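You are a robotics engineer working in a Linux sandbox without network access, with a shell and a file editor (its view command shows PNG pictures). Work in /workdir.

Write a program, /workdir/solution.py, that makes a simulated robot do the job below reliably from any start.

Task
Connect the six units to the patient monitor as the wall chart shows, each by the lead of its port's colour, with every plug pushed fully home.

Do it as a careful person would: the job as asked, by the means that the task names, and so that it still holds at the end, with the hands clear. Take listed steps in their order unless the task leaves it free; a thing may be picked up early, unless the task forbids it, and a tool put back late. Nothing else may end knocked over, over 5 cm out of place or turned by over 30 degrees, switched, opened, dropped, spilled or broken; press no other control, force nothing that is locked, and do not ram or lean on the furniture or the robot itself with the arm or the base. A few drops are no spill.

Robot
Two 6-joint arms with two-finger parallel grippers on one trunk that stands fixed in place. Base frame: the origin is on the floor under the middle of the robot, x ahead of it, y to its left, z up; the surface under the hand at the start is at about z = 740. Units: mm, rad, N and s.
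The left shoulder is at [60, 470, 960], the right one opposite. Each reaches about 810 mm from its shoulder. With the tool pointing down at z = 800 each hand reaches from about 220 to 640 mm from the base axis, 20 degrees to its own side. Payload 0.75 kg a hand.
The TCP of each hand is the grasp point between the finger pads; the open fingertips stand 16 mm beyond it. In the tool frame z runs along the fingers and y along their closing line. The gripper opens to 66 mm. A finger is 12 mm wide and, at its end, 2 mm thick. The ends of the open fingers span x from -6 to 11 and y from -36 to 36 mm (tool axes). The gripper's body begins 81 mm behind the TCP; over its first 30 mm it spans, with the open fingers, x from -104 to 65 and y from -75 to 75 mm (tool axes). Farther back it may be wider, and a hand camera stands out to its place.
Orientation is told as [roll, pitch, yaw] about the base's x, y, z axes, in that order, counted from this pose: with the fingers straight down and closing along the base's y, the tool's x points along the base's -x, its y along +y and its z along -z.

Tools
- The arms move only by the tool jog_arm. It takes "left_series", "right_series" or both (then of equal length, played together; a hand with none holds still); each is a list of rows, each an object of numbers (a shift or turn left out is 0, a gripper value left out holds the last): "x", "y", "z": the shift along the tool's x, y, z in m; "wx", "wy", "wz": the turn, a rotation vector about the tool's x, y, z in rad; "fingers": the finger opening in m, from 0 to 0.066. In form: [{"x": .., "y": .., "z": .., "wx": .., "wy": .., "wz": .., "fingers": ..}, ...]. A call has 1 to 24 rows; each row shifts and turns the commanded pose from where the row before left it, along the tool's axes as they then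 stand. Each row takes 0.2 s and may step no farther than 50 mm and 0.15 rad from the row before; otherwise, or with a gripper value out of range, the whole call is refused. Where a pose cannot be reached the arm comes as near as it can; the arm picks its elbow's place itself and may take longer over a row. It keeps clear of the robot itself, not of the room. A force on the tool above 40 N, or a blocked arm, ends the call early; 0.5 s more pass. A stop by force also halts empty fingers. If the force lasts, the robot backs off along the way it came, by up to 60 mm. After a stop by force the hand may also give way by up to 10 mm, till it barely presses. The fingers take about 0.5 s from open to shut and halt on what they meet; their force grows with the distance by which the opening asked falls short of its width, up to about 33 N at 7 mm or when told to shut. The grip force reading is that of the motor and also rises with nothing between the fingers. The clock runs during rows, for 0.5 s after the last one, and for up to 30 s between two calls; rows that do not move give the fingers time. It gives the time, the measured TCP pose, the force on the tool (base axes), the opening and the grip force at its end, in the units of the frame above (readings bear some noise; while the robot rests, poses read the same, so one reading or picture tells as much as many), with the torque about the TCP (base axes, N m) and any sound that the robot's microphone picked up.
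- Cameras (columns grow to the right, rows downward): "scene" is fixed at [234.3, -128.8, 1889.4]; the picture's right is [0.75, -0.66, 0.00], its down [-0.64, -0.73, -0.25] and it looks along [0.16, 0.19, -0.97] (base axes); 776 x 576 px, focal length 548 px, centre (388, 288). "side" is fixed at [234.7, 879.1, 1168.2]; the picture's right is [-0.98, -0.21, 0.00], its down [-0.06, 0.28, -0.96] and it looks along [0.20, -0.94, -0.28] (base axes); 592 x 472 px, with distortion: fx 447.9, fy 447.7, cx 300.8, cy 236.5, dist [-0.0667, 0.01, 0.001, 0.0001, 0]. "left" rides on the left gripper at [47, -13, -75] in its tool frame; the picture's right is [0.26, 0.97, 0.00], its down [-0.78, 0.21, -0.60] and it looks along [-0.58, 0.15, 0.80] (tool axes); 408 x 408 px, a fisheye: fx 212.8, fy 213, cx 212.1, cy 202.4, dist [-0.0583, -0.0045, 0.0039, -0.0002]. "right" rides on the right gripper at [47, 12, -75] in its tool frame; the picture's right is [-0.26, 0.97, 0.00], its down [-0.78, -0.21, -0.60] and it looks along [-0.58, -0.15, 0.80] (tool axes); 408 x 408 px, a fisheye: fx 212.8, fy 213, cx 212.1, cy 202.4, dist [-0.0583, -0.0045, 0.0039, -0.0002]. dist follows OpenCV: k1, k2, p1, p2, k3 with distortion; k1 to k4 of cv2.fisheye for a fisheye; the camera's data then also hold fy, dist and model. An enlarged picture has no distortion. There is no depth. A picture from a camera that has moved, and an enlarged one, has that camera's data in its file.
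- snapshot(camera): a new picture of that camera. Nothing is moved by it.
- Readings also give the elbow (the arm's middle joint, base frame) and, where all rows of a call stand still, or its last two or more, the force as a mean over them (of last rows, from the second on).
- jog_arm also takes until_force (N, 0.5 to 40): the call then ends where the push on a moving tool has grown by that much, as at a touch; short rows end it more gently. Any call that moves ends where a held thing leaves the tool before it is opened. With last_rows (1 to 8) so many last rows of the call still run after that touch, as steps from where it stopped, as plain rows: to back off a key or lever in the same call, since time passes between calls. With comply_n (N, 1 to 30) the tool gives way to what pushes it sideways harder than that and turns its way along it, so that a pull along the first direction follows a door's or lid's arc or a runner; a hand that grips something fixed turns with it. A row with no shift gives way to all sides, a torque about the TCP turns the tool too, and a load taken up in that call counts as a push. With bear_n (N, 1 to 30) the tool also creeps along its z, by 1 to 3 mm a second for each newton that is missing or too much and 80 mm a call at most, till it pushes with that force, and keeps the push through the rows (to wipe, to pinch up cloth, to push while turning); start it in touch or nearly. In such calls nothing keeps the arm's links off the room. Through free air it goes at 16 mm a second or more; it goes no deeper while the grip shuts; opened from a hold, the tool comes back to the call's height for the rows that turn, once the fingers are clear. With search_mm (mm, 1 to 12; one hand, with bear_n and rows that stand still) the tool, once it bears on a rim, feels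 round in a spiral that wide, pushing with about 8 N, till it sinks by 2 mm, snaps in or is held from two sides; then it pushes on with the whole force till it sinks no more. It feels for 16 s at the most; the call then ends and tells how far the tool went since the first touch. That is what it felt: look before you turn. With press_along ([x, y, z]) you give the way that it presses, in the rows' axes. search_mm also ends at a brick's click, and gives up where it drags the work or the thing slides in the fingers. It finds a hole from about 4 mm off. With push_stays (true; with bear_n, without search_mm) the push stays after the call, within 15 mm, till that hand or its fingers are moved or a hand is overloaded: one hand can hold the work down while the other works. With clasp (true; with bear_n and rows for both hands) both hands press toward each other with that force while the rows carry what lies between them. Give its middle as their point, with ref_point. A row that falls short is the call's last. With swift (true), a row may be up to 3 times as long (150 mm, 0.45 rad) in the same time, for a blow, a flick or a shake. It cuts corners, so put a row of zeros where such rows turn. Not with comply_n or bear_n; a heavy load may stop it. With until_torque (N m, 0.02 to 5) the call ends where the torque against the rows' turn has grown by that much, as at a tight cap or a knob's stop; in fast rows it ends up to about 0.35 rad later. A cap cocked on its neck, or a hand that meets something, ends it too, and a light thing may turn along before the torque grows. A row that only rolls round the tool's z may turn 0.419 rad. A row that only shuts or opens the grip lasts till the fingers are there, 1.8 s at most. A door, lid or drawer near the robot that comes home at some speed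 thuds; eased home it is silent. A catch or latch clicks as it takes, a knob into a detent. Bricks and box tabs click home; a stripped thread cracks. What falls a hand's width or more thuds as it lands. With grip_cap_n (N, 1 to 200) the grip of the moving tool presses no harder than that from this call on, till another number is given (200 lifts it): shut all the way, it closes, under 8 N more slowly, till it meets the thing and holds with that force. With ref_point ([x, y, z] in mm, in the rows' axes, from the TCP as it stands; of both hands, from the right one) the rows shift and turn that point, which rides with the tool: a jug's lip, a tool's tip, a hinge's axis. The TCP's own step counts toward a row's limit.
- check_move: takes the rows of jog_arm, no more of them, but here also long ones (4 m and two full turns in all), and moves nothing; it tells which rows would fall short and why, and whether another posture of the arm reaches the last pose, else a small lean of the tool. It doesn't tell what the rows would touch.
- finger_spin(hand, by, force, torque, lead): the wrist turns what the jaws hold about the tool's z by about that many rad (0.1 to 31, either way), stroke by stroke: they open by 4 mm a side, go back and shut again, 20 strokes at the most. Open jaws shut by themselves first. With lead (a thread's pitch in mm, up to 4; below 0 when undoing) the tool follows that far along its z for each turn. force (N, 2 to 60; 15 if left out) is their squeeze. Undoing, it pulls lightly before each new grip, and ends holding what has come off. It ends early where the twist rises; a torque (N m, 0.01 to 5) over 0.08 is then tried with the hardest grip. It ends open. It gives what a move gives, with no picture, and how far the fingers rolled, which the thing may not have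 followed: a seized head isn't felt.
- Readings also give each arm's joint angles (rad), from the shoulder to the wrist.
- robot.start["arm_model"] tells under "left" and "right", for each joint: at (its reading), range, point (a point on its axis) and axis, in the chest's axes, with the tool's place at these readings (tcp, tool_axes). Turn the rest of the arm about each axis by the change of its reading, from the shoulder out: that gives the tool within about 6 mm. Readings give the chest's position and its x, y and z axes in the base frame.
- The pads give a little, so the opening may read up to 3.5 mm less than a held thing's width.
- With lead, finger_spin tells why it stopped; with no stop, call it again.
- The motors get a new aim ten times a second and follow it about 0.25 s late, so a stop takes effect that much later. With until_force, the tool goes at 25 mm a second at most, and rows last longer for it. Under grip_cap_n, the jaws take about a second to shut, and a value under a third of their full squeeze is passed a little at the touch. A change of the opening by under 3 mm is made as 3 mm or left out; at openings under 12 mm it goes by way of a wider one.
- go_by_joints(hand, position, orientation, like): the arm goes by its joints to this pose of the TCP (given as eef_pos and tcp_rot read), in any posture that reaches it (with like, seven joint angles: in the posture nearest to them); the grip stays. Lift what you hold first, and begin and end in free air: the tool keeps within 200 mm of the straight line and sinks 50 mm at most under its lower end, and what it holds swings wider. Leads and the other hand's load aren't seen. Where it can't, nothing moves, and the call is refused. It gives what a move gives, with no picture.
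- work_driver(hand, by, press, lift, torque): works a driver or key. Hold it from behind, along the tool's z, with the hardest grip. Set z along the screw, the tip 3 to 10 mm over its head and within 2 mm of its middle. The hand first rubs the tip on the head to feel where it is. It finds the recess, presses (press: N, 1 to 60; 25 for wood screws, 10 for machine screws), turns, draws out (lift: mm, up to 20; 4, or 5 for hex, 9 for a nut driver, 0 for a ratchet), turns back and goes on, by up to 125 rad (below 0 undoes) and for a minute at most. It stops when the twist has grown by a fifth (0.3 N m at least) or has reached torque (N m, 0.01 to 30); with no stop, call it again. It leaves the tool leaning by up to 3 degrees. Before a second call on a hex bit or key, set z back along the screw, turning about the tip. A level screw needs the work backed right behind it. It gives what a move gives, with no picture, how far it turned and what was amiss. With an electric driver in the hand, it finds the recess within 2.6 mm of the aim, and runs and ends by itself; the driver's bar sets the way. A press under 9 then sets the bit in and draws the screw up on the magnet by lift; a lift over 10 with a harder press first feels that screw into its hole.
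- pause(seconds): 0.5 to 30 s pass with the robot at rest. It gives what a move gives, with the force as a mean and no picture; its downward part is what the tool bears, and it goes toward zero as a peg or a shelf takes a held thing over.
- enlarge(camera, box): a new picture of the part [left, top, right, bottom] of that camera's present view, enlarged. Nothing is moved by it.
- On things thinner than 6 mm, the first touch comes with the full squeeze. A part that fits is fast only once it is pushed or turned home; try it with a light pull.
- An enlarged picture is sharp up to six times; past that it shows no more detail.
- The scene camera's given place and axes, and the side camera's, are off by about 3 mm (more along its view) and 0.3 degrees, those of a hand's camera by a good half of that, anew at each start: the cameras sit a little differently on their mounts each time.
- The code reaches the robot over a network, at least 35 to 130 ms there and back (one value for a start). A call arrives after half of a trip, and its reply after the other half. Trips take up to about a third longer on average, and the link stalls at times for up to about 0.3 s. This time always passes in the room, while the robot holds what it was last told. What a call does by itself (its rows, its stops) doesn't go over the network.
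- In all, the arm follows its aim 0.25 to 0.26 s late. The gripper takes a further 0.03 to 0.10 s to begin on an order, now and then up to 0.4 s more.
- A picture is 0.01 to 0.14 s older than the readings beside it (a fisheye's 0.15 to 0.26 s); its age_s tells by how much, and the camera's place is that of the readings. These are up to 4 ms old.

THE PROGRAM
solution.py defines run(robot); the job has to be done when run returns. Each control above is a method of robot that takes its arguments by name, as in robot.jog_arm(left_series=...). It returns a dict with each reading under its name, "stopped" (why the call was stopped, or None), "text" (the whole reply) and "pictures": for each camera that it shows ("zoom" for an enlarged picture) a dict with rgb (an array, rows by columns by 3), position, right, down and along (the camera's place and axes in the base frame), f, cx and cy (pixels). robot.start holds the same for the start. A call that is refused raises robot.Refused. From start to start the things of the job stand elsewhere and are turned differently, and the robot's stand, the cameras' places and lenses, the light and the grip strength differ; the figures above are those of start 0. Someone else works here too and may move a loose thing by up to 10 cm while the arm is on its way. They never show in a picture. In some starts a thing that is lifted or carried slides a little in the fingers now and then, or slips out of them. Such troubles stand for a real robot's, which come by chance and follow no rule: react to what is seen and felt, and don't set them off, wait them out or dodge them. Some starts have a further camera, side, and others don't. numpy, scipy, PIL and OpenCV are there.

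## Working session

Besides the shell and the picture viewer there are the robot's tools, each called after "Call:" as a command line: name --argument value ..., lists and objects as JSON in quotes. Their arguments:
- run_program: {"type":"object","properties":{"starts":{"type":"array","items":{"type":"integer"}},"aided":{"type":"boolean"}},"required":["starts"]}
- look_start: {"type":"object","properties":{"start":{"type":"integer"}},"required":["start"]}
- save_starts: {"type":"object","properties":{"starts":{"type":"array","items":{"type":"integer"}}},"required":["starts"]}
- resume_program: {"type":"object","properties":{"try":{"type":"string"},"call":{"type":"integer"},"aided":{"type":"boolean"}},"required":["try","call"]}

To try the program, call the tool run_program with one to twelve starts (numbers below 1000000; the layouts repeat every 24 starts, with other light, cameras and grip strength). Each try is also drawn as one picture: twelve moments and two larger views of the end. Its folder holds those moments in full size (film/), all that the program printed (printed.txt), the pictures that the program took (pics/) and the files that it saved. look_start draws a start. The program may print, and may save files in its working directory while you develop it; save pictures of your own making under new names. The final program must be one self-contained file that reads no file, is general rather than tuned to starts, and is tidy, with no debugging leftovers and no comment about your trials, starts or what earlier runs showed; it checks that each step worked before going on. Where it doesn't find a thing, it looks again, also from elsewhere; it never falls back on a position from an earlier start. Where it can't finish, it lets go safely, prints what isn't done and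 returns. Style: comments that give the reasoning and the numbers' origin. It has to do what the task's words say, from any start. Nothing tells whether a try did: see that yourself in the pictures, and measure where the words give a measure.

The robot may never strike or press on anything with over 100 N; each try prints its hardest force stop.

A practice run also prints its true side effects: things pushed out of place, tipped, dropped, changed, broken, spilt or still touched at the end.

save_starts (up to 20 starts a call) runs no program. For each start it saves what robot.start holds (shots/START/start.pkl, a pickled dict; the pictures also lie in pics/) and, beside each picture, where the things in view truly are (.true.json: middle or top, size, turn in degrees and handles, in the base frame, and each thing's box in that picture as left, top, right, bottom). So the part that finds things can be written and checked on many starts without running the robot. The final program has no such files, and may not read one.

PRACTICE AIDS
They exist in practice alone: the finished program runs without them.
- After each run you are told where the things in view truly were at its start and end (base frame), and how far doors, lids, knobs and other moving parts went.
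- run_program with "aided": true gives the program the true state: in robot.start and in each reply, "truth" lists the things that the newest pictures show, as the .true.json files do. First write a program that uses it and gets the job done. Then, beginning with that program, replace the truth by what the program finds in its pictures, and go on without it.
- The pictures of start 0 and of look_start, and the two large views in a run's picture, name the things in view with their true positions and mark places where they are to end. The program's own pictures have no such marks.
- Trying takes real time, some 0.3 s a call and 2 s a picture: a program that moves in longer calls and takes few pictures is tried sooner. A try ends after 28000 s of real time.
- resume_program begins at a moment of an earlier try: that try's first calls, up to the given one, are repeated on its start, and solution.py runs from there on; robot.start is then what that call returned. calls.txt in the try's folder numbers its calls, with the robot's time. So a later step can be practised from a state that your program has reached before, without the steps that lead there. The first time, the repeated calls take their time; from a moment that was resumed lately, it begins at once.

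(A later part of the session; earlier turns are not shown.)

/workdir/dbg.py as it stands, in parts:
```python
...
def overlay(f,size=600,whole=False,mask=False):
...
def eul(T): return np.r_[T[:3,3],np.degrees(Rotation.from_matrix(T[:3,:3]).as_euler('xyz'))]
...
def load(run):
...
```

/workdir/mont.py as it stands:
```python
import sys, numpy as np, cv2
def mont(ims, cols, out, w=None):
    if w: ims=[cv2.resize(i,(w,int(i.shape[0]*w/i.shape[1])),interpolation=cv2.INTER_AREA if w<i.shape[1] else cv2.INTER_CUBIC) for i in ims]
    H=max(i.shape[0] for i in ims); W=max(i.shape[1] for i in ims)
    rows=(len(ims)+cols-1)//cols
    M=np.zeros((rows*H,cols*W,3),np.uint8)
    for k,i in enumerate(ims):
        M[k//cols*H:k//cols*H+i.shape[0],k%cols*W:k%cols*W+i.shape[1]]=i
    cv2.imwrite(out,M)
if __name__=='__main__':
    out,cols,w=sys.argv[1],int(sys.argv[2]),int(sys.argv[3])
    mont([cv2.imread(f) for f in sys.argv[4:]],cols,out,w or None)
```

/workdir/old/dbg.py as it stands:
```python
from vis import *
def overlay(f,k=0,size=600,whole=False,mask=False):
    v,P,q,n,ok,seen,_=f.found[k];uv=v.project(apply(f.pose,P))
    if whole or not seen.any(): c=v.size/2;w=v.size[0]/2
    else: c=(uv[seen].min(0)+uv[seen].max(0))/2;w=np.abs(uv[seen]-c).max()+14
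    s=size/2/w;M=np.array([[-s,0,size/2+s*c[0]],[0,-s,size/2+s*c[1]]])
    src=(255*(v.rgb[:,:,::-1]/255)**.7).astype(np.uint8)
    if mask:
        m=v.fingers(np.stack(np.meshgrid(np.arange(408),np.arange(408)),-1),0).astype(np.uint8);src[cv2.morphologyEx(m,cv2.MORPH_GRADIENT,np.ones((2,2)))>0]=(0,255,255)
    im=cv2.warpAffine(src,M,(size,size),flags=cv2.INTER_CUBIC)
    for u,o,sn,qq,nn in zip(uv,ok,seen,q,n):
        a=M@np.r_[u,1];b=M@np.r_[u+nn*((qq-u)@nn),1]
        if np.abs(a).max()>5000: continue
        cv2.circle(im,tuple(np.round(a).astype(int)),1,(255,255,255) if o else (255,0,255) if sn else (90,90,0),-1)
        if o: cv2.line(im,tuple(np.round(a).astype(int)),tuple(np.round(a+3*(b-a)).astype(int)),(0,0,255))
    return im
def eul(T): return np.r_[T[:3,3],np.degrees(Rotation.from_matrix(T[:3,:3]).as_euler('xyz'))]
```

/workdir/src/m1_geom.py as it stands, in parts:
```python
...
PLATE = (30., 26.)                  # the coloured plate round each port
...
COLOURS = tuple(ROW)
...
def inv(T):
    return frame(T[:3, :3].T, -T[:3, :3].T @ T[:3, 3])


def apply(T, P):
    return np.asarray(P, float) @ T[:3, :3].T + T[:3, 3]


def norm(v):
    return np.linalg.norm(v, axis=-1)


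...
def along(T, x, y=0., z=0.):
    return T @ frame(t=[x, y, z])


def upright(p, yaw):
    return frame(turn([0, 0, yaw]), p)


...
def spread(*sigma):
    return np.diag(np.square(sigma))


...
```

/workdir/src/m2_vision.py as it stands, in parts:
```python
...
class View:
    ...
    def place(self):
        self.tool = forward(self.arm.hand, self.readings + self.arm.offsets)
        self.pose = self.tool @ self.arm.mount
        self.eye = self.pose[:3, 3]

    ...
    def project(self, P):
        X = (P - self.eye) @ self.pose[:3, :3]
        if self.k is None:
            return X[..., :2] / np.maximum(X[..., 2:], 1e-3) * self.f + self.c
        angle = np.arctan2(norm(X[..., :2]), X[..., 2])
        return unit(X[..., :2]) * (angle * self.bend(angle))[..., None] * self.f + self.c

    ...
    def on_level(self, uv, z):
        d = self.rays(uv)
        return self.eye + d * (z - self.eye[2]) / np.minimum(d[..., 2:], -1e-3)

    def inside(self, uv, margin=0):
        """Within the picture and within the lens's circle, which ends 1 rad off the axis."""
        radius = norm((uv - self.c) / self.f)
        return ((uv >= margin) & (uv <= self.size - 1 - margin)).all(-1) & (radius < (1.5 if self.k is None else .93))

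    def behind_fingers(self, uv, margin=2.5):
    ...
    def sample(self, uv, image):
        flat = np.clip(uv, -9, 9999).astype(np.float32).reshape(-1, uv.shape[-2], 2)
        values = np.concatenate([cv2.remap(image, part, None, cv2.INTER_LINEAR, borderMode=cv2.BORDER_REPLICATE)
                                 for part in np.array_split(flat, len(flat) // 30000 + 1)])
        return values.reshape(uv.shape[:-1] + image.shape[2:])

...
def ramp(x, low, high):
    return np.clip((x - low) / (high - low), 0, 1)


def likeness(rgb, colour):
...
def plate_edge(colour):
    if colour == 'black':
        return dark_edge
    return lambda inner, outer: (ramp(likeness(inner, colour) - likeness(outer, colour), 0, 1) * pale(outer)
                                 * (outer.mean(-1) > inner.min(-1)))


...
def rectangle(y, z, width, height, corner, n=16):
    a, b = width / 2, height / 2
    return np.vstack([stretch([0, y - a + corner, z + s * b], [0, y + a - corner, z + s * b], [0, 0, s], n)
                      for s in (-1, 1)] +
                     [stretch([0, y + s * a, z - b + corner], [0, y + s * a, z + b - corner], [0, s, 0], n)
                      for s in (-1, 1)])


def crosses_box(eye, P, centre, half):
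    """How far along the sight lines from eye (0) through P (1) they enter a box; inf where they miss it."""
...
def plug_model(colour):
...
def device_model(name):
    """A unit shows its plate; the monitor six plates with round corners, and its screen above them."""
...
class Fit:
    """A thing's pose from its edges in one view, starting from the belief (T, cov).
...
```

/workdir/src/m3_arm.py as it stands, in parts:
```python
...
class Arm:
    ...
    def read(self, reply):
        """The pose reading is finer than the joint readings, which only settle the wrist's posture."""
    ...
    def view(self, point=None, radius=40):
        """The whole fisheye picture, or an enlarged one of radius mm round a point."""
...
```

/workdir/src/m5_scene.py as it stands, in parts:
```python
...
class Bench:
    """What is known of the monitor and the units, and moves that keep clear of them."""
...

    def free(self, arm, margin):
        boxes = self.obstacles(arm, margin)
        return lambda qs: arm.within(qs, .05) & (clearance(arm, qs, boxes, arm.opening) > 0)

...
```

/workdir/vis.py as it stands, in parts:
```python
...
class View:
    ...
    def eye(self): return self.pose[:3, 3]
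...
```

View /workdir/v/a.png

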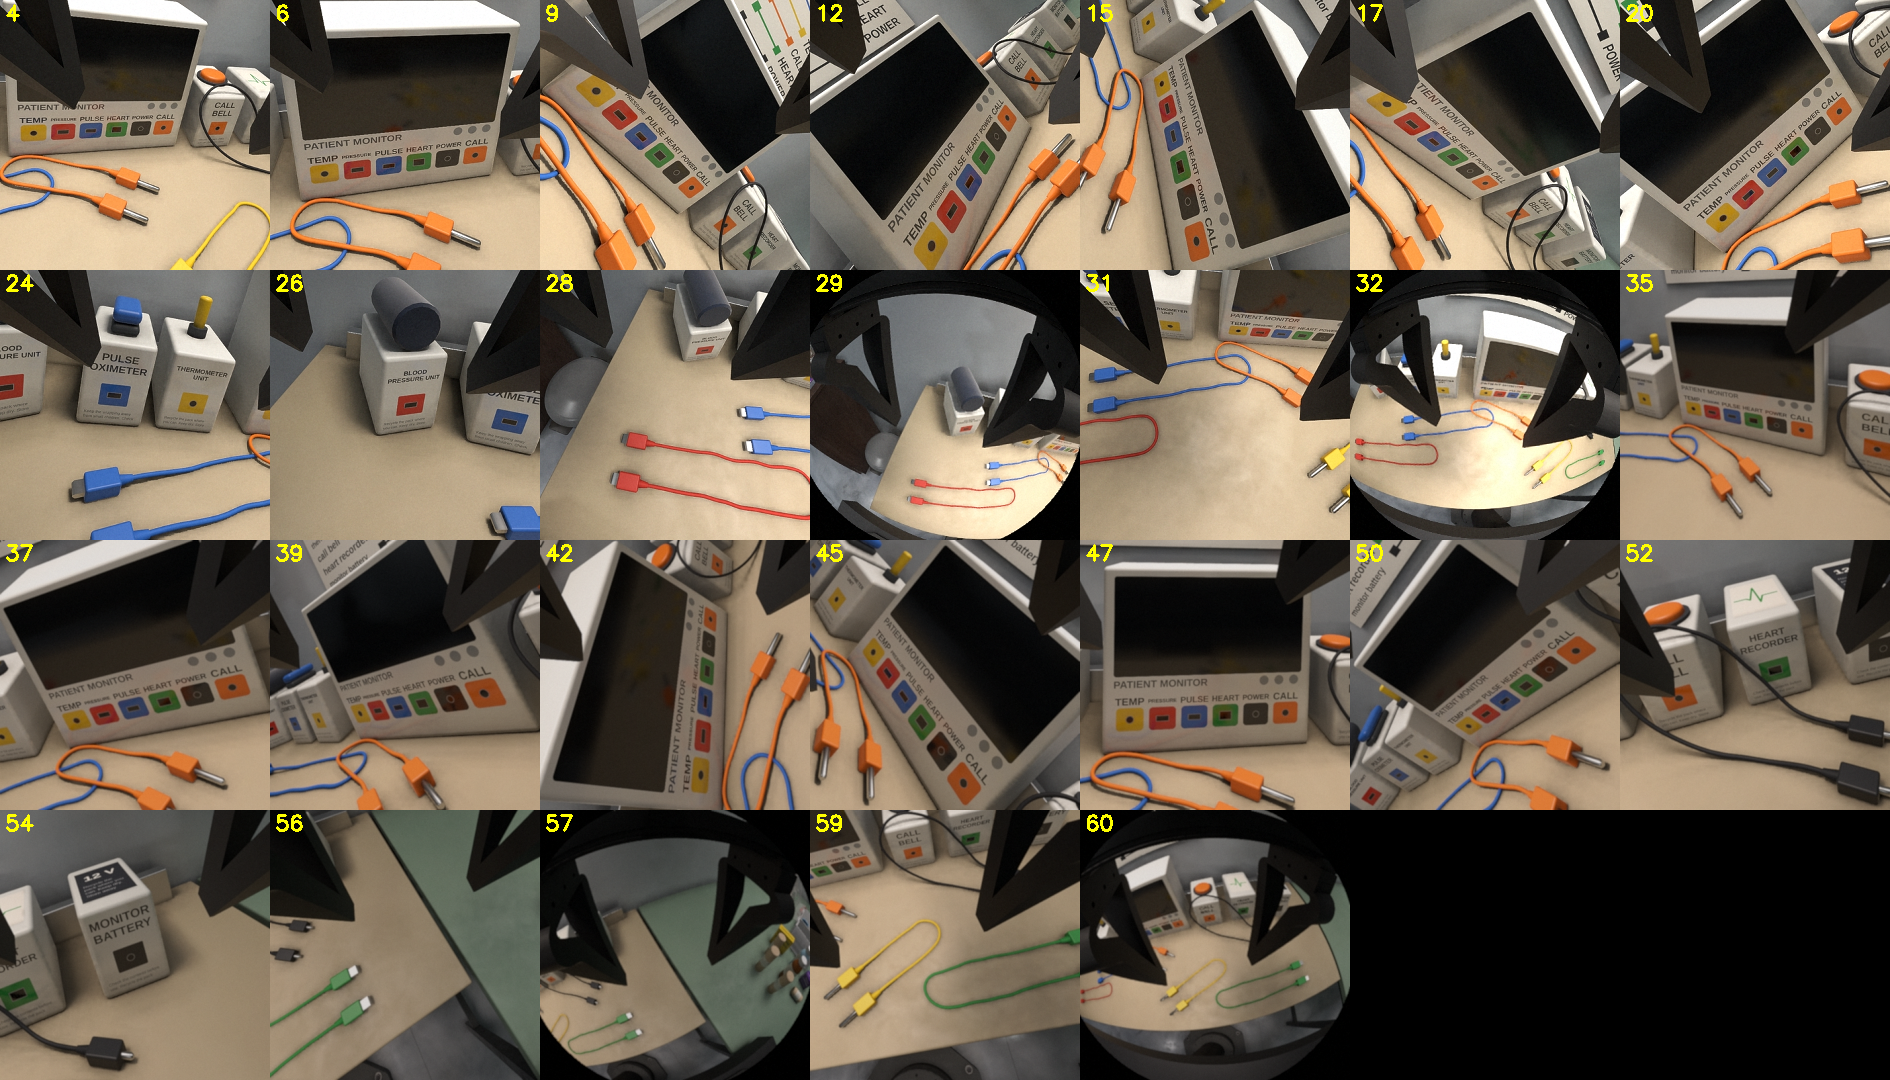

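```bash
cd /workdir && cat >> src/m2_vision.py <<'EOF'


def find_plate(view, monitor, colour):
    """A unit's rough pose: the place beside the monitor, at the ports' height, that looks most like its plate."""
    places = np.stack(np.meshgrid(np.arange(-90, 91, 3.), np.r_[-620:-140:3., 140:620:3.], [0]), -1).reshape(-1, 3)
    uv = view.project(apply(monitor, places))
    places = places[view.inside(uv, 10) & ~view.behind_fingers(uv, 0)]
    if not len(places):
        return None
    outline = rectangle(0, 0, *PLATE, 1.5, 3)
    inner, outer = (view.sample(view.project(apply(monitor, places[:, None] + outline[:, :3] + step * outline[:, 6:])),
                                view.rgb) for step in (-4, 4))
    score = plate_edge(colour)(inner, outer).mean(1)
    return along(monitor, *places[score.argmax()]) if score.max() > .4 else None


def plug_template(heading):
    """In a plan of 1.5 mm cells: a plug's colour fills body and cone, and lacks round them, most of all at the tip."""
    x, y = np.meshgrid(*[1.5 * np.arange(-21, 22)] * 2)
    x, y = x * np.cos(heading) + y * np.sin(heading), np.abs(y * np.cos(heading) - x * np.sin(heading))
    zones = (((np.abs(x) < 13) & (y < 8), .8), ((x > -28) & (x < -17) & (y < 2.5), .2),
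             ((x > 20) & (x < 28) & (y < 9), -.25), ((x > -29) & (x < -20) & (y > 9) & (y < 14), -.2),
             ((np.abs(x) < 13) & (y > 15) & (y < 20), -.55))
    return sum(weight * zone / zone.sum() for zone, weight in zones).astype(np.float32)


HEADINGS = np.radians(np.arange(0, 360, 10))
PLUG_TEMPLATES = [plug_template(heading) for heading in HEADINGS]


def find_plugs(view, colour, level, hidden):
    """Rough poses of plugs that lie with their middle at the given level, likeliest first."""
    middle = view.on_level(view.size / 2, level)
    cells = 1.5 * np.arange(-220, 221) if view.eye[2] - level > 200 else 1.5 * np.arange(-110, 111)
    P = np.stack([*np.meshgrid(middle[0] + cells, middle[1] + cells), np.full((len(cells),) * 2, level)], -1)
    uv = view.project(P)
    rgb, seen = view.sample(uv, view.rgb), view.inside(uv)
    seen[seen] = ~view.behind_fingers(uv[seen], 1) & ~hidden(view, P[seen])
    if colour == 'black':
        # Dark and colourless against the table, which shows where a brush wider than a plug wipes dark spots out.
        table = cv2.morphologyEx(rgb, cv2.MORPH_CLOSE, np.ones((25, 25)))
        mask = ramp(rgb.max(-1) / (table.max(-1) + 5), .6, .42) * ramp(np.ptp(rgb, axis=-1) / (table.max(-1) + 5), .16, .1)
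    else:
        mask = likeness(rgb, colour)
    mask = (mask * seen).astype(np.float32)
    scores = np.array([cv2.filter2D(mask, -1, template) for template in PLUG_TEMPLATES])
    best, guesses = scores.max(0), []
    while best.max() > .45 and len(guesses) < 5:
        i, j = np.unravel_index(best.argmax(), best.shape)
        guesses.append(upright(P[i, j], HEADINGS[scores[:, i, j].argmax()]))
        best[norm(P - P[i, j]) < 22] = 0
    return guesses
EOF
cat >> dbg.py <<'EOF'
def bench(run):
    """Bench with the run's calibration, its log and views."""
    from m5_scene import Bench
    log,A,V=load(run)
    class R: start=log[0][2]
    B=Bench(R);B.arms[:]=A.values();cal,t,dev=pickle.load(open(f'/workdir/runs/{run}/cal.pkl','rb'))
    for a,(o,m) in zip(B.arms,cal): a.offsets,a.mount=o,m
    B.calibration.table=t;B.devices.update(dev)
    for v in V.values(): v.place()
    return B,log,V
EOF
python3 - <<'EOF'
s=open('/workdir/src/m5_scene.py').read()
s=s.replace('''    def free(self, arm, margin):''','''    def hidden(self, view, P):
        """Whether a device stands between the camera and the points."""
        covered = np.zeros(P.shape[:-1], bool)
        for name, T in self.devices.items():
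            centre, half = ([57, 0, 65], [55, 120, 105]) if name == 'monitor' else ([57, 0, 10], [55, 34, 50])
            covered |= crosses_box(apply(inv(T), view.eye), apply(inv(T), P), centre, half) < 1
        return covered

    def free(self, arm, margin):''')
open('/workdir/src/m5_scene.py','w').write(s)
EOF
cat > t3.py <<'EOF'
from dbg import *
import time
ims=[]
for run in sys.argv[1:]:
    B,log,V=bench(run);M=B.devices['monitor'];idx=[i for i in V if log[i][0]=='enlarge'];idx=idx[7:11]+idx[-4:]
    for i in idx[:2]+idx[4:6]:
        v=V[i]
        for c in COLOURS:
            t=time.time();T=find_plate(v,M,c)
            if T is None: continue
            f=Fit(v,T,spread(3,3,1,.004,.004,.15),device_model(c));print(i,c,f.hits,'%.2f'%f.share,eul(inv(M)@f.pose),'%.2f'%(time.time()-t));ims.append(overlay(f,200))
            if f.share>.7: B.devices[c]=f.pose
    for i in [i for i in V if i>idx[1] and i<=idx[3]+1 or i>idx[5]]:
        v=V[i]
        for c in COLOURS:
            t=time.time()
            for T in find_plugs(v,c,B.table+7,B.hidden):
                f=Fit(v,T,spread(3,3,1,.03,.03,.12),plug_model(c),B.hidden);print(i,c,f.hits,'%.2f'%f.share,eul(T)[[0,1,5]],eul(f.pose),'%.2f'%(time.time()-t));ims.append(overlay(f,200))
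mont(ims,9,'v/a.png')
EOF
python3 t3.py 013_start0 013_start8
```

```text
21 yellow 96 1.00 [-16.52 189.59   0.54  -0.    -0.    -1.11] 0.12
21 blue 96 1.00 [-21.79 286.64   0.85   0.01   0.02   0.41] 0.10
21 black 96 1.00 [-21.79 286.64   0.85   0.01   0.02   0.41] 0.09
23 red 96 1.00 [-52.63 387.46   0.55   0.01   0.01  -4.63] 0.10
23 blue 96 1.00 [-21.84 286.34   0.95  -0.02   0.03   0.08] 0.11
23 black 96 1.00 [-21.84 286.34   0.95  -0.02   0.03   0.08] 0.10
51 green 96 1.00 [ -33.33 -284.05    0.07   -0.      0.     -1.12] 0.10
51 black 96 1.00 [ -33.48 -284.05    0.22   -0.     -0.     -1.11] 0.09
51 orange 96 1.00 [ -12.55 -193.65    0.24   -0.02   -0.01   -0.14] 0.11
53 green 43 1.00 [ -33.96 -284.15    0.39    0.01    0.     -1.3 ] 0.11
53 black 96 1.00 [ -14.59 -380.29   -0.18   -0.01   -0.02   -7.82] 0.10
25 red 113 0.88 [366.67 341.48  80.  ] [366.16 342.03 746.16   1.29   1.04  81.51] 0.97
25 red 103 0.80 [413.17 335.48  80.  ] [411.68 336.72 746.19   1.54   0.77  82.42] 1.01
25 red 15 0.13 [ 405.67  314.48 -110.  ] [ 404.94  319.33  745.93    0.09    0.4  -123.51] 1.06
25 red 23 0.26 [366.67 318.98 -90.  ] [365.94 326.13 746.01  -0.17  -0.19 -83.71] 1.10
25 black 31 0.63 [666.67 350.48   0.  ] [661.46 350.25 745.53   0.03   0.68  12.66] 1.20
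25 black 0 0.00 [644.17 351.98 170.  ] [644.17 351.98 746.19   0.     0.   170.  ] 1.21
26 red 126 0.98 [413.14 335.14  80.  ] [411.04 334.91 746.24   0.78   0.48  81.03] 1.59
26 red 122 0.95 [366.64 341.14  80.  ] [365.83 340.17 746.14   0.12   0.55  80.05] 1.65
26 red 30 0.26 [ 405.64  314.14 -110.  ] [ 403.99  317.53  745.91    0.28    0.1  -115.2 ] 1.71
26 red 34 0.39 [366.64 318.64 -90.  ] [365.49 331.02 745.74  -0.    -0.13 -88.82] 1.76
26 black 49 0.77 [243.64 327.64 120.  ] [241.98 325.12 746.35   0.17  -0.45 131.56] 1.55
26 black 49 0.70 [254.14 308.14 -60.  ] [249.57 311.77 746.05  -0.14  -0.15 -73.61] 1.60
28 yellow 76 0.75 [391.22 115.44 100.  ] [391.09 115.76 746.26   0.33   0.03  99.22] 0.96
28 yellow 75 0.85 [344.72 107.94 100.  ] [345.93 106.12 746.07  -0.25   0.54  98.54] 1.03
28 yellow 25 0.28 [353.72  86.94 -70.  ] [349.09  94.19 746.02  -0.07  -0.05 -67.95] 1.08
28 yellow 48 0.37 [398.72  94.44 -70.  ] [396.45  99.19 745.97   0.58  -0.12 -66.48] 1.12
28 yellow 21 0.31 [406.22 -18.06 -90.  ] [408.01 -25.36 746.64   0.07   0.18 -86.41] 1.17
28 red 116 0.93 [412.22 338.94  80.  ] [411.1  338.9  746.69   1.23  -0.16  84.12] 1.02
28 red 49 0.82 [365.72 335.94  80.  ] [365.61 343.91 746.64   0.45  -0.04  82.45] 1.07
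28 red 35 0.43 [ 404.72  317.94 -110.  ] [ 401.06  313.83  745.87    0.23    0.15 -105.35] 1.11
28 black 20 0.69 [235.22 127.44  90.  ] [237.8  127.69 746.15  -0.     0.06  86.21] 1.25
28 black 20 0.47 [238.22 104.94 -80.  ] [238.32 109.75 746.16  -0.01  -0.01 -78.91] 1.31
28 orange 117 0.94 [ 482.72   25.44 -100.  ] [ 482.27   27.11  746.12   -0.13    0.31 -103.62] 1.18
28 orange 118 0.93 [ 437.72   35.94 -100.  ] [ 437.4    37.86  746.4    -0.46    0.48 -104.53] 1.23
28 orange 36 0.29 [484.22  47.94 100.  ] [481.88  41.13 746.36  -0.15   0.47 108.16] 1.28
28 orange 36 0.29 [439.22  58.44 100.  ] [437.36  51.86 746.42   0.01   0.33 106.93] 1.32
28 orange 40 0.41 [494.72  68.94  70.  ] [498.13  70.27 746.29  -0.03  -0.15  68.5 ] 1.37
29 yellow 50 1.00 [ 830.69  248.99 -170.  ] [ 833.26  247.93  746.66    0.01    0.23 -168.75] 1.69
29 yellow 87 0.67 [389.69 115.49 100.  ] [391.22 112.25 745.96  -0.93   0.03  98.47] 1.75
29 yellow 81 0.92 [344.69 107.99 100.  ] [345.4  105.21 746.25  -0.13   0.41  98.84] 1.80
29 yellow 79 0.71 [851.69 256.49  30.  ] [846.54 252.43 744.87  -0.18   0.75  25.85] 1.84
29 yellow 45 0.35 [397.19  94.49 -70.  ] [396.99  96.79 746.1    0.83  -0.19 -65.7 ] 1.90
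29 red 102 0.82 [412.19 338.99  80.  ] [410.72 338.04 746.19  -0.17  -0.21  84.17] 1.66
29 red 66 0.79 [365.69 346.49  80.  ] [365.19 344.66 746.19  -0.06  -0.19  83.24] 1.72
29 red 76 0.60 [ 362.69  323.99 -100.  ] [ 362.63  333.42  746.72   -0.01    0.26 -111.98] 1.76
29 red 30 0.37 [ 404.69  317.99 -110.  ] [ 404.18  317.56  746.18    0.2     0.22 -109.44] 1.80
29 green 46 0.56 [ 217.19  -69.01 -110.  ] [ 220.91  -70.23  746.23    0.26   -0.26 -103.79] 2.08
29 green 47 0.38 [224.69 -48.01  70.  ] [222.7  -49.69 746.26   0.17   0.05  77.26] 2.14
29 black 44 0.44 [202.19 115.49  90.  ] [202.   114.05 746.23   0.11  -0.3   97.3 ] 2.02
29 black 32 0.26 [202.19 -63.01  90.  ] [204.29 -61.44 745.97   0.33  -0.03  88.41] 2.07
29 black 8 0.26 [ 202.19 -157.51 -100.  ] [ 205.92 -156.91  746.09   -0.     -0.1  -107.22] 2.12
29 black 21 0.17 [202.19 -87.01 -90.  ] [205.92 -87.71 746.15  -0.08  -0.08 -83.55] 2.17
29 black 44 0.40 [ 202.19 -135.01   90.  ] [ 207.04 -132.59  745.86   -0.04   -0.02   84.96] 2.22
29 orange 121 0.97 [ 482.69   25.49 -100.  ] [ 481.12   26.73  746.23   -0.09    0.16 -102.4 ] 1.83
29 orange 127 1.00 [ 437.69   35.99 -100.  ] [ 436.46   37.65  746.44   -0.22    0.2  -103.49] 1.87
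29 orange 57 0.46 [484.19  47.99 100.  ] [481.1   38.99 746.44  -0.15   0.43 106.54] 1.91
29 orange 42 0.42 [445.19  56.99  60.  ] [443.25  50.66 746.3   -0.07  -0.07  59.07] 1.95
55 black 118 0.93 [ 396.36 -371.63 -110.  ] [ 395.71 -370.21  746.94   -1.5     0.14 -111.25] 1.25
55 black 31 0.61 [ 225.36 -472.13  170.  ] [ 222.8  -467.33  746.05    0.59   -0.01  167.37] 1.30
55 black 65 0.65 [ 546.36 -404.63  -20.  ] [ 544.53 -405.06  746.1    -0.61    0.47  -29.  ] 1.34
55 black 50 0.63 [ 567.36 -526.13  -10.  ] [ 570.29 -523.42  746.27   -0.37    0.25   -3.4 ] 1.38
55 black 36 0.59 [ 258.36 -479.63  -20.  ] [ 264.29 -473.95  745.87   -0.76   -0.     -7.45] 1.42
56 green 96 0.77 [ 322.01 -244.33  -70.  ] [ 321.25 -244.31  746.33   -1.23    0.13  -69.04] 1.43
56 green 57 0.86 [ 278.51 -260.83  -70.  ] [ 278.2  -258.91  746.27    0.13    0.    -69.01] 1.48
56 black 121 0.95 [ 395.51 -370.33 -110.  ] [ 394.58 -370.77  746.49   -0.62    0.27 -110.23] 1.54
56 black 36 0.32 [ 181.01 -463.33  160.  ] [ 175.55 -459.61  746.27    0.55    0.08  155.77] 1.59
56 black 58 0.73 [ 557.51 -526.33  -10.  ] [ 551.76 -522.22  745.45   -0.21    0.36   -6.34] 1.63
56 black 45 0.60 [ 259.01 -475.33  160.  ] [ 262.52 -474.52  746.09    0.35   -0.14  165.03] 1.67
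56 black 47 0.58 [ 299.51 -487.33  -20.  ] [ 302.99 -481.46  746.01   -0.56    0.21   -5.11] 1.71
58 green 89 1.00 [ 279.85 -262.65  -70.  ] [ 279.84 -263.23  746.3     0.15    0.1   -70.86] 1.18
58 green 90 1.00 [ 323.35 -249.15  -70.  ] [ 323.33 -248.19  746.46   -0.05    0.09  -71.07] 1.23
58 green 13 0.22 [ 312.85 -229.65  120.  ] [ 315.28 -231.5   746.33   -0.32    0.05  130.31] 1.28
58 green 34 0.34 [ 267.85 -243.15  120.  ] [ 271.04 -249.11  746.3     0.63   -0.55  132.23] 1.32
58 black 19 0.25 [ 587.35 -213.15  180.  ] [ 589.72 -214.47  746.51   -0.17    0.12 -176.54] 1.17
58 black 26 0.70 [ 641.35 -223.65    0.  ] [ 638.51 -230.77  746.03    0.45    0.05    0.01] 1.21
58 black 48 0.60 [ 509.35 -196.65  180.  ] [ 509.62 -198.12  746.3    -0.25   -0.13 -174.01] 1.25
58 black 6 0.35 [ 663.85 -226.65    0.  ] [ 664.25 -234.14  746.45    0.12   -0.01   -1.11] 1.28
58 black 36 0.47 [ 615.85 -219.15    0.  ] [ 616.96 -224.54  746.4    -0.1     0.     -5.87] 1.32
59 yellow 104 0.86 [344.5  110.72 100.  ] [345.11 108.56 745.68  -1.13   0.22  95.11] 1.56
59 yellow 81 0.67 [ 344.5    88.22 -100.  ] [345.27  99.58 747.13  -0.14   0.11 -95.36] 1.60
59 yellow 0 0.00 [385.   122.72  90.  ] [389.94 124.67 746.57  -0.24  -0.05  93.88] 1.63
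59 green 81 0.92 [ 280.   -264.28  -70.  ] [ 279.42 -263.5   746.33    0.12    0.02  -72.03] 1.37
59 green 86 0.96 [ 323.5  -249.28  -70.  ] [ 322.73 -248.58  746.37    0.34    0.14  -72.56] 1.42
59 green 36 0.61 [ 272.5  -243.28  110.  ] [ 278.58 -242.02  746.12    0.      0.11  107.07] 1.47
59 green 48 0.54 [ 316.   -228.28  110.  ] [ 320.02 -233.8   746.38    0.12    0.27   90.74] 1.51
59 green 48 0.48 [215.5  -91.78 -90.  ] [214.22 -96.74 746.09   0.09  -0.01 -92.11] 1.56
59 black 121 0.96 [ 395.5  -372.28 -110.  ] [ 395.49 -370.83  746.11    0.15    0.07 -111.3 ] 1.45
59 black 126 1.00 [ 353.5  -355.78 -110.  ] [ 352.95 -353.62  746.2    -0.07   -0.12 -111.59] 1.49
59 black 52 0.68 [ 325.   -486.28  180.  ] [ 324.18 -487.86  746.35   -0.13   -0.14 -176.63] 1.53
59 black 17 0.53 [ 638.5  -222.28    0.  ] [ 635.27 -226.05  745.85   -0.      0.06   -2.45] 1.57
59 black 40 0.98 [ 662.5  -100.78    0.  ] [ 656.37 -100.84  745.43    0.34   -0.14    3.48] 1.60
24 yellow 96 1.00 [ -1.95 198.87   0.43   0.     0.02  -1.87] 0.11
24 red 52 1.00 [ -4.62 388.11  -0.05  -0.01   0.03  23.11] 0.10
24 blue 96 1.00 [ -1.42 286.21   0.81   0.     0.03  -0.07] 0.10
24 black 96 1.00 [ -1.42 286.21   0.81   0.     0.03  -0.07] 0.08
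24 orange 24 0.39 [-57.09 141.46  -0.52  -0.    -0.     0.27] 0.10
26 red 96 1.00 [ -6.42 387.63   0.11   0.    -0.01  25.69] 0.09
26 blue 90 1.00 [ -1.81 286.32   0.07   0.02   0.03  -0.24] 0.09
26 black 90 1.00 [ -2.09 286.44   0.3    0.03   0.02  -0.13] 0.09
52 green 85 0.89 [  -7.43 -281.14   -0.36   -0.01    0.01   -2.22] 0.11
52 black 81 0.84 [  -7.63 -281.1    -0.21    0.01    0.02   -1.99] 0.09
52 orange 38 1.00 [  -7.98 -181.8     0.12    0.     -0.     -0.55] 0.11
54 green 79 0.98 [  -8.48 -280.11    0.03    0.01    0.     -1.83] 0.13
54 black 96 1.00 [ -23.28 -389.35   -0.05    0.01   -0.03   -4.43] 0.11
28 red 73 1.00 [309.99 493.91 100.  ] [310.1  491.05 746.43   0.16   0.14 103.29] 1.28
28 red 73 1.00 [264.99 481.91 100.  ] [264.73 480.19 746.45  -0.32   0.14 104.25] 1.33
28 red 26 0.41 [309.99 471.41 -90.  ] [ 310.81  475.93  746.35    0.38    0.04 -100.78] 1.38
28 red 19 0.24 [267.99 459.41 -80.  ] [267.47 465.42 746.43   0.47  -0.03 -93.84] 1.43
28 blue 107 0.85 [417.99 334.91 110.  ] [418.49 334.95 746.14   0.57  -0.2  109.97] 1.27
28 blue 70 0.82 [375.99 318.41 110.  ] [375.6  317.62 746.04  -0.54  -0.56 110.06] 1.32
28 blue 23 0.27 [429.99 315.41 -60.  ] [425.87 320.8  745.95  -0.01  -0.17 -54.8 ] 1.37
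28 blue 35 0.41 [386.49 298.91 -60.  ] [383.84 304.94 745.89   0.29   0.03 -49.36] 1.43
28 black 58 0.48 [632.49 391.91 -10.  ] [628.93 392.28 745.9   -0.29   0.14  -9.33] 1.37
28 black 62 0.65 [594.99 397.91  10.  ] [584.88 398.15 745.38   0.56  -0.12   6.15] 1.41
28 black 54 0.61 [ 572.49  393.41 -170.  ] [ 575.54  397.28  746.51    0.54    0.07 -172.92] 1.45
28 black 33 0.35 [276.99 627.41 100.  ] [274.32 627.02 746.24  -0.75  -0.07  95.39] 1.50
28 black 45 0.66 [ 543.99  388.91 -170.  ] [ 544.56  387.32  746.43    0.21    0.6  -175.52] 1.55
29 red 73 1.00 [310.6 491.3 100. ] [309.8  490.37 746.36   0.02   0.09 102.79] 1.75
29 red 72 0.99 [265.6 479.3 100. ] [264.4  479.61 746.43  -0.07   0.09 104.76] 1.81
29 red 26 0.41 [310.6 468.8 -90. ] [309.68 470.77 746.34  -0.02   0.04 -88.09] 1.86
29 red 24 0.30 [265.6 456.8 -90. ] [268.82 459.91 746.32   0.13  -0.01 -93.05] 1.91
29 blue 109 0.87 [418.6 333.8 110. ] [418.45 333.47 746.15  -0.09  -0.04 109.81] 1.44
29 blue 77 0.91 [375.1 317.3 110. ] [375.41 317.4  746.29  -0.06   0.14 109.64] 1.48
29 blue 19 0.23 [426.1 312.8 -70. ] [422.1  318.85 745.92   0.26   0.08 -77.95] 1.51
29 black 28 0.52 [600.1 398.3 160. ] [600.32 402.31 746.33   0.19   0.05 157.23] 1.57
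29 black 33 0.42 [628.6 392.3 -10. ] [626.02 391.56 746.03  -0.06   0.03 -13.31] 1.62
29 black 50 0.64 [577.6 395.3 180. ] [ 575.09  396.11  746.04    0.38    0.07 -176.97] 1.66
29 black 40 0.31 [273.1 626.3 110. ] [274.32 631.94 746.57   0.39  -0.04  97.3 ] 1.70
29 black 77 0.60 [282.1 600.8 -80. ] [283.16 604.01 746.43  -0.29  -0.02 -86.5 ] 1.75
31 yellow 117 0.94 [347.48 -13.47 130.  ] [346.83 -10.72 745.85   0.66  -0.26 126.45] 0.99
31 yellow 18 0.34 [362.48 -29.97 -50.  ] [356.14 -24.86 745.94   0.42  -0.36 -65.75] 1.03
31 blue 129 1.00 [374.48 322.53 110.  ] [374.94 320.57 746.13   0.47  -0.09 110.42] 1.00
31 blue 60 1.00 [416.48 340.53 100.  ] [417.93 336.48 746.11   0.02  -0.16 109.38] 1.05
31 blue 38 0.29 [381.98 301.53 -70.  ] [381.55 306.75 746.49   0.19  -0.37 -56.42] 1.10
31 orange 67 0.99 [ 426.98   49.53 -120.  ] [ 426.41   45.98  746.63   -0.53    0.13 -121.88] 1.13
31 orange 55 0.92 [ 467.48   27.03 -120.  ] [ 466.59   23.71  746.53   -0.13    0.17 -122.94] 1.17
31 orange 35 0.27 [480.98  45.03  50.  ] [481.73  42.76 746.33  -0.09  -0.29  47.48] 1.22
31 orange 38 0.52 [509.48 154.53  80.  ] [514.27 153.02 746.47   0.03  -0.64  68.99] 1.26
31 orange 35 0.27 [440.48  67.53  50.  ] [443.6   67.48 746.41  -0.07   0.06  54.1 ] 1.31
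32 yellow 102 0.82 [312.05 -35.63 120.  ] [310.27 -39.9  746.75  -0.04   0.34 127.28] 1.63
32 yellow 42 0.54 [738.05 319.87 -90.  ] [737.36 320.13 746.15  -0.03   0.   -90.43] 1.67
32 yellow 75 0.60 [348.05  -8.63 120.  ] [347.02  -9.04 746.39  -0.3    0.16 126.93] 1.71
32 red 58 0.73 [ 267.05  472.87 -100.  ] [266.46 475.54 746.52  -0.08  -0.09 -85.17] 1.69
32 red 25 0.32 [ 313.55  469.87 -100.  ] [312.13 480.05 747.35   0.27   0.05 -94.42] 1.73
32 red 48 0.40 [267.05 450.37 -90.  ] [267.8  451.79 746.44  -0.26   0.17 -86.25] 1.77
32 blue 129 1.00 [373.55 321.37 110.  ] [374.27 319.74 746.23  -0.48   0.05 109.13] 1.96
32 blue 61 1.00 [417.05 339.37 100.  ] [417.06 336.31 746.16  -0.1    0.25 108.41] 2.01
32 blue 66 0.52 [381.05 300.37 -70.  ] [376.46 308.28 746.54   0.69   0.29 -85.7 ] 2.06
32 black 43 0.63 [ 232.55 -143.63 -110.  ] [ 231.28 -142.96  746.29   -0.05   -0.12 -103.31] 1.66
32 black 53 0.68 [ 243.05 -107.63   70.  ] [ 241.15 -106.67  746.31    0.34    0.24   70.56] 1.70
32 black 56 0.49 [183.05  60.37 -80.  ] [180.78  63.55 746.26  -0.18  -0.13 -70.74] 1.73
32 black 44 0.56 [244.55 -85.13  80.  ] [249.53 -88.95 746.52  -0.02   0.05  79.19] 1.77
32 black 4 0.19 [ 229.55 -166.13 -100.  ] [ 228.31 -166.99  746.44    0.04   -0.02  -99.58] 1.80
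32 orange 56 0.76 [ 463.55   28.87 -130.  ] [ 467.99   29.91  746.44    0.01   -0.47 -118.58] 1.38
32 orange 45 0.47 [435.05  60.37  40.  ] [431.41  55.26 746.27  -0.21  -0.24  36.44] 1.43
32 orange 35 0.32 [480.05  43.87  40.  ] [475.39  38.33 746.17  -0.07  -0.44  33.7 ] 1.47
32 orange 33 0.52 [ 418.55   45.37 -130.  ] [ 424.18   45.41  746.51    0.01   -0.25 -121.44] 1.50
32 orange 27 0.27 [504.05 163.87 100.  ] [505.07 164.48 746.29  -0.12  -0.05  97.35] 1.54
56 green 97 0.76 [ 372.57 -334.92  -80.  ] [ 372.8  -335.9   746.26   -2.      0.71  -79.5 ] 1.39
56 black 68 0.86 [ 441.57 -262.92 -120.  ] [ 442.47 -261.67  746.47   -0.87   -0.17 -119.72] 1.36
56 black 48 0.65 [ 198.57 -520.92 -150.  ] [ 197.7  -519.97  746.26   -0.16    0.56 -171.18] 1.40
56 black 43 0.48 [ 246.57 -495.42   30.  ] [ 247.2  -496.39  746.37   -0.02   -0.29   34.1 ] 1.43
56 black 69 0.53 [ 219.57 -511.92   20.  ] [ 216.59 -509.72  746.7    -0.06   -0.06   31.27] 1.47
56 black 17 0.28 [ 269.07 -492.42   10.  ] [ 267.4  -488.56  746.27   -0.25    0.08   20.91] 1.52
57 black 52 0.60 [ 203.79 -520.97 -140.  ] [ 204.28 -519.81  746.19    0.1     0.14 -129.78] 1.92
57 black 44 0.39 [ 223.29 -342.47 -150.  ] [ 228.04 -337.05  746.26   -0.41    0.08 -155.32] 1.98
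57 black 74 0.91 [ 440.79 -262.97 -120.  ] [ 441.88 -261.02  746.4     0.3    -0.1  -117.99] 2.02
57 black 40 0.30 [ 245.79 -328.97   30.  ] [ 244.26 -329.6   746.15    0.5     0.08   24.97] 2.07
57 black 43 0.48 [ 245.79 -493.97   30.  ] [ 244.57 -493.16  746.25   -0.71    0.15   26.61] 2.13
59 yellow 88 0.85 [346.2   -8.01 120.  ] [345.16  -9.72 746.27   0.55   0.73 126.7 ] 1.00
59 yellow 86 0.67 [308.7  -35.01 120.  ] [308.21 -36.51 745.92  -0.37  -0.07 126.05] 1.04
59 yellow 50 0.49 [323.7  -51.51 -40.  ] [319.43 -48.1  746.32   0.19   0.24 -38.31] 1.09
59 yellow 43 0.50 [361.2  -24.51 -40.  ] [356.56 -20.43 746.34   0.27  -0.4  -39.93] 1.12
59 green 41 0.75 [ 371.7  -330.51  -80.  ] [ 372.25 -338.07  746.81   -0.53   -0.02  -77.54] 0.95
59 black 30 0.48 [ 232.2  -128.01 -100.  ] [ 235.1  -130.87  746.21   -0.24    0.29  -90.93] 1.18
59 black 15 0.47 [631.2  -56.01   0.  ] [631.04 -55.47 746.3   -0.14   0.15  -1.33] 1.23
59 black 8 0.40 [ 577.2   -60.51 -170.  ] [ 578.22  -59.77  746.42   -0.02   -0.04 -170.07] 1.28
59 black 25 0.34 [ 235.2  -105.51   80.  ] [ 238.51 -106.75  746.21    0.16    0.16   71.46] 1.34
59 orange 66 0.92 [ 467.7    27.99 -120.  ] [ 467.63   26.24  746.18    0.12    0.06 -118.42] 1.26
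59 orange 26 0.37 [481.2   45.99  60.  ] [473.79  42.38 745.44  -0.52   0.49  78.32] 1.31
60 yellow 96 0.91 [343.31 -10.52 130.  ] [343.66 -10.85 746.21   0.15   0.23 128.65] 1.71
60 yellow 97 0.75 [307.31 -39.02 130.  ] [307.56 -37.6  746.23  -0.29  -0.12 127.08] 1.76
60 yellow 36 0.39 [358.31 -27.02 -50.  ] [356.42 -25.39 746.26   0.25   0.02 -50.08] 1.80
60 yellow 46 0.45 [322.31 -55.52 -50.  ] [321.4  -51.21 746.34   0.48  -0.24 -40.54] 1.85
60 green 77 0.92 [ 371.81 -342.02  -80.  ] [ 371.52 -339.46  746.22   -0.04   -0.23  -80.75] 1.73
60 green 73 0.86 [ 326.81 -348.02  -80.  ] [ 326.47 -346.26  746.33   -0.01   -0.37  -80.21] 1.78
60 green 36 0.28 [ 368.81 -319.52  100.  ] [ 366.51 -323.09  746.47   -0.16    0.22  113.28] 1.82
60 green 23 0.27 [ 319.31 -327.02  110.  ] [ 322.2  -327.83  746.42   -0.15    0.14  115.32] 1.87
60 black 86 0.72 [ 200.81 -358.52 -110.  ] [ 202.1  -354.36  745.92    0.06   -0.18 -112.1 ] 1.74
60 black 61 0.54 [ 185.81 -123.02 -140.  ] [ 188.2  -121.66  746.29    0.56    0.06 -152.25] 1.79
60 black 48 0.56 [ 223.31 -313.52   50.  ] [ 218.37 -314.27  746.42   -0.03    0.06   55.86] 1.83
60 black 34 0.26 [ 157.31 -198.02   80.  ] [ 157.2  -200.5   746.52   -0.5     0.21   67.66] 1.88
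60 black 78 0.62 [ 208.31 -337.52   70.  ] [ 207.66 -341.32  746.28    0.03    0.19   66.57] 1.92
60 orange 71 0.95 [ 466.31   25.48 -120.  ] [ 466.1    24.49  746.31    0.46    0.54 -120.46] 1.52
60 orange 60 0.79 [478.31  44.98  60.  ] [470.84  37.48 745.36  -0.55   0.09  74.5 ] 1.56
```

View /workdir/v/a.png

```text
read_image /workdir/v/a.png failed: ret.returncode=1, ret.stderr=b'convert: the picture is 1800x4400 pixels; each side may be at most 4096\n'
```

```bash
cd /workdir && cat > t4.py <<'EOF'
import pickle,cv2,numpy as np,sys
from mont import mont
# rectify the scene picture to the units' top level
ims=[]
for s in map(int,sys.argv[2:]):
    c=pickle.load(open(f'shots/{s}/start.pkl','rb'))['pictures']['scene']
    X,Y=np.meshgrid(np.arange(820,400,-.8),np.arange(650,-650,-.8),indexing='ij');P=np.stack([X,Y,0*X+float(sys.argv[1])],-1)-np.array(c['position'])
    z=P@np.array(c['along']);u=P@np.array(c['right'])/z*c['f']+c['cx'];v=P@np.array(c['down'])/z*c['f']+c['cy']
    im=cv2.remap(c['rgb'][:,:,::-1],u.astype('f'),v.astype('f'),cv2.INTER_CUBIC);cv2.putText(im,str(s),(5,30),0,1,(0,255,255),2);ims.append(im)
mont(ims,1,'v/a.png')
EOF
python3 t4.py 840 0 8 3
```

```text
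(no output)
```

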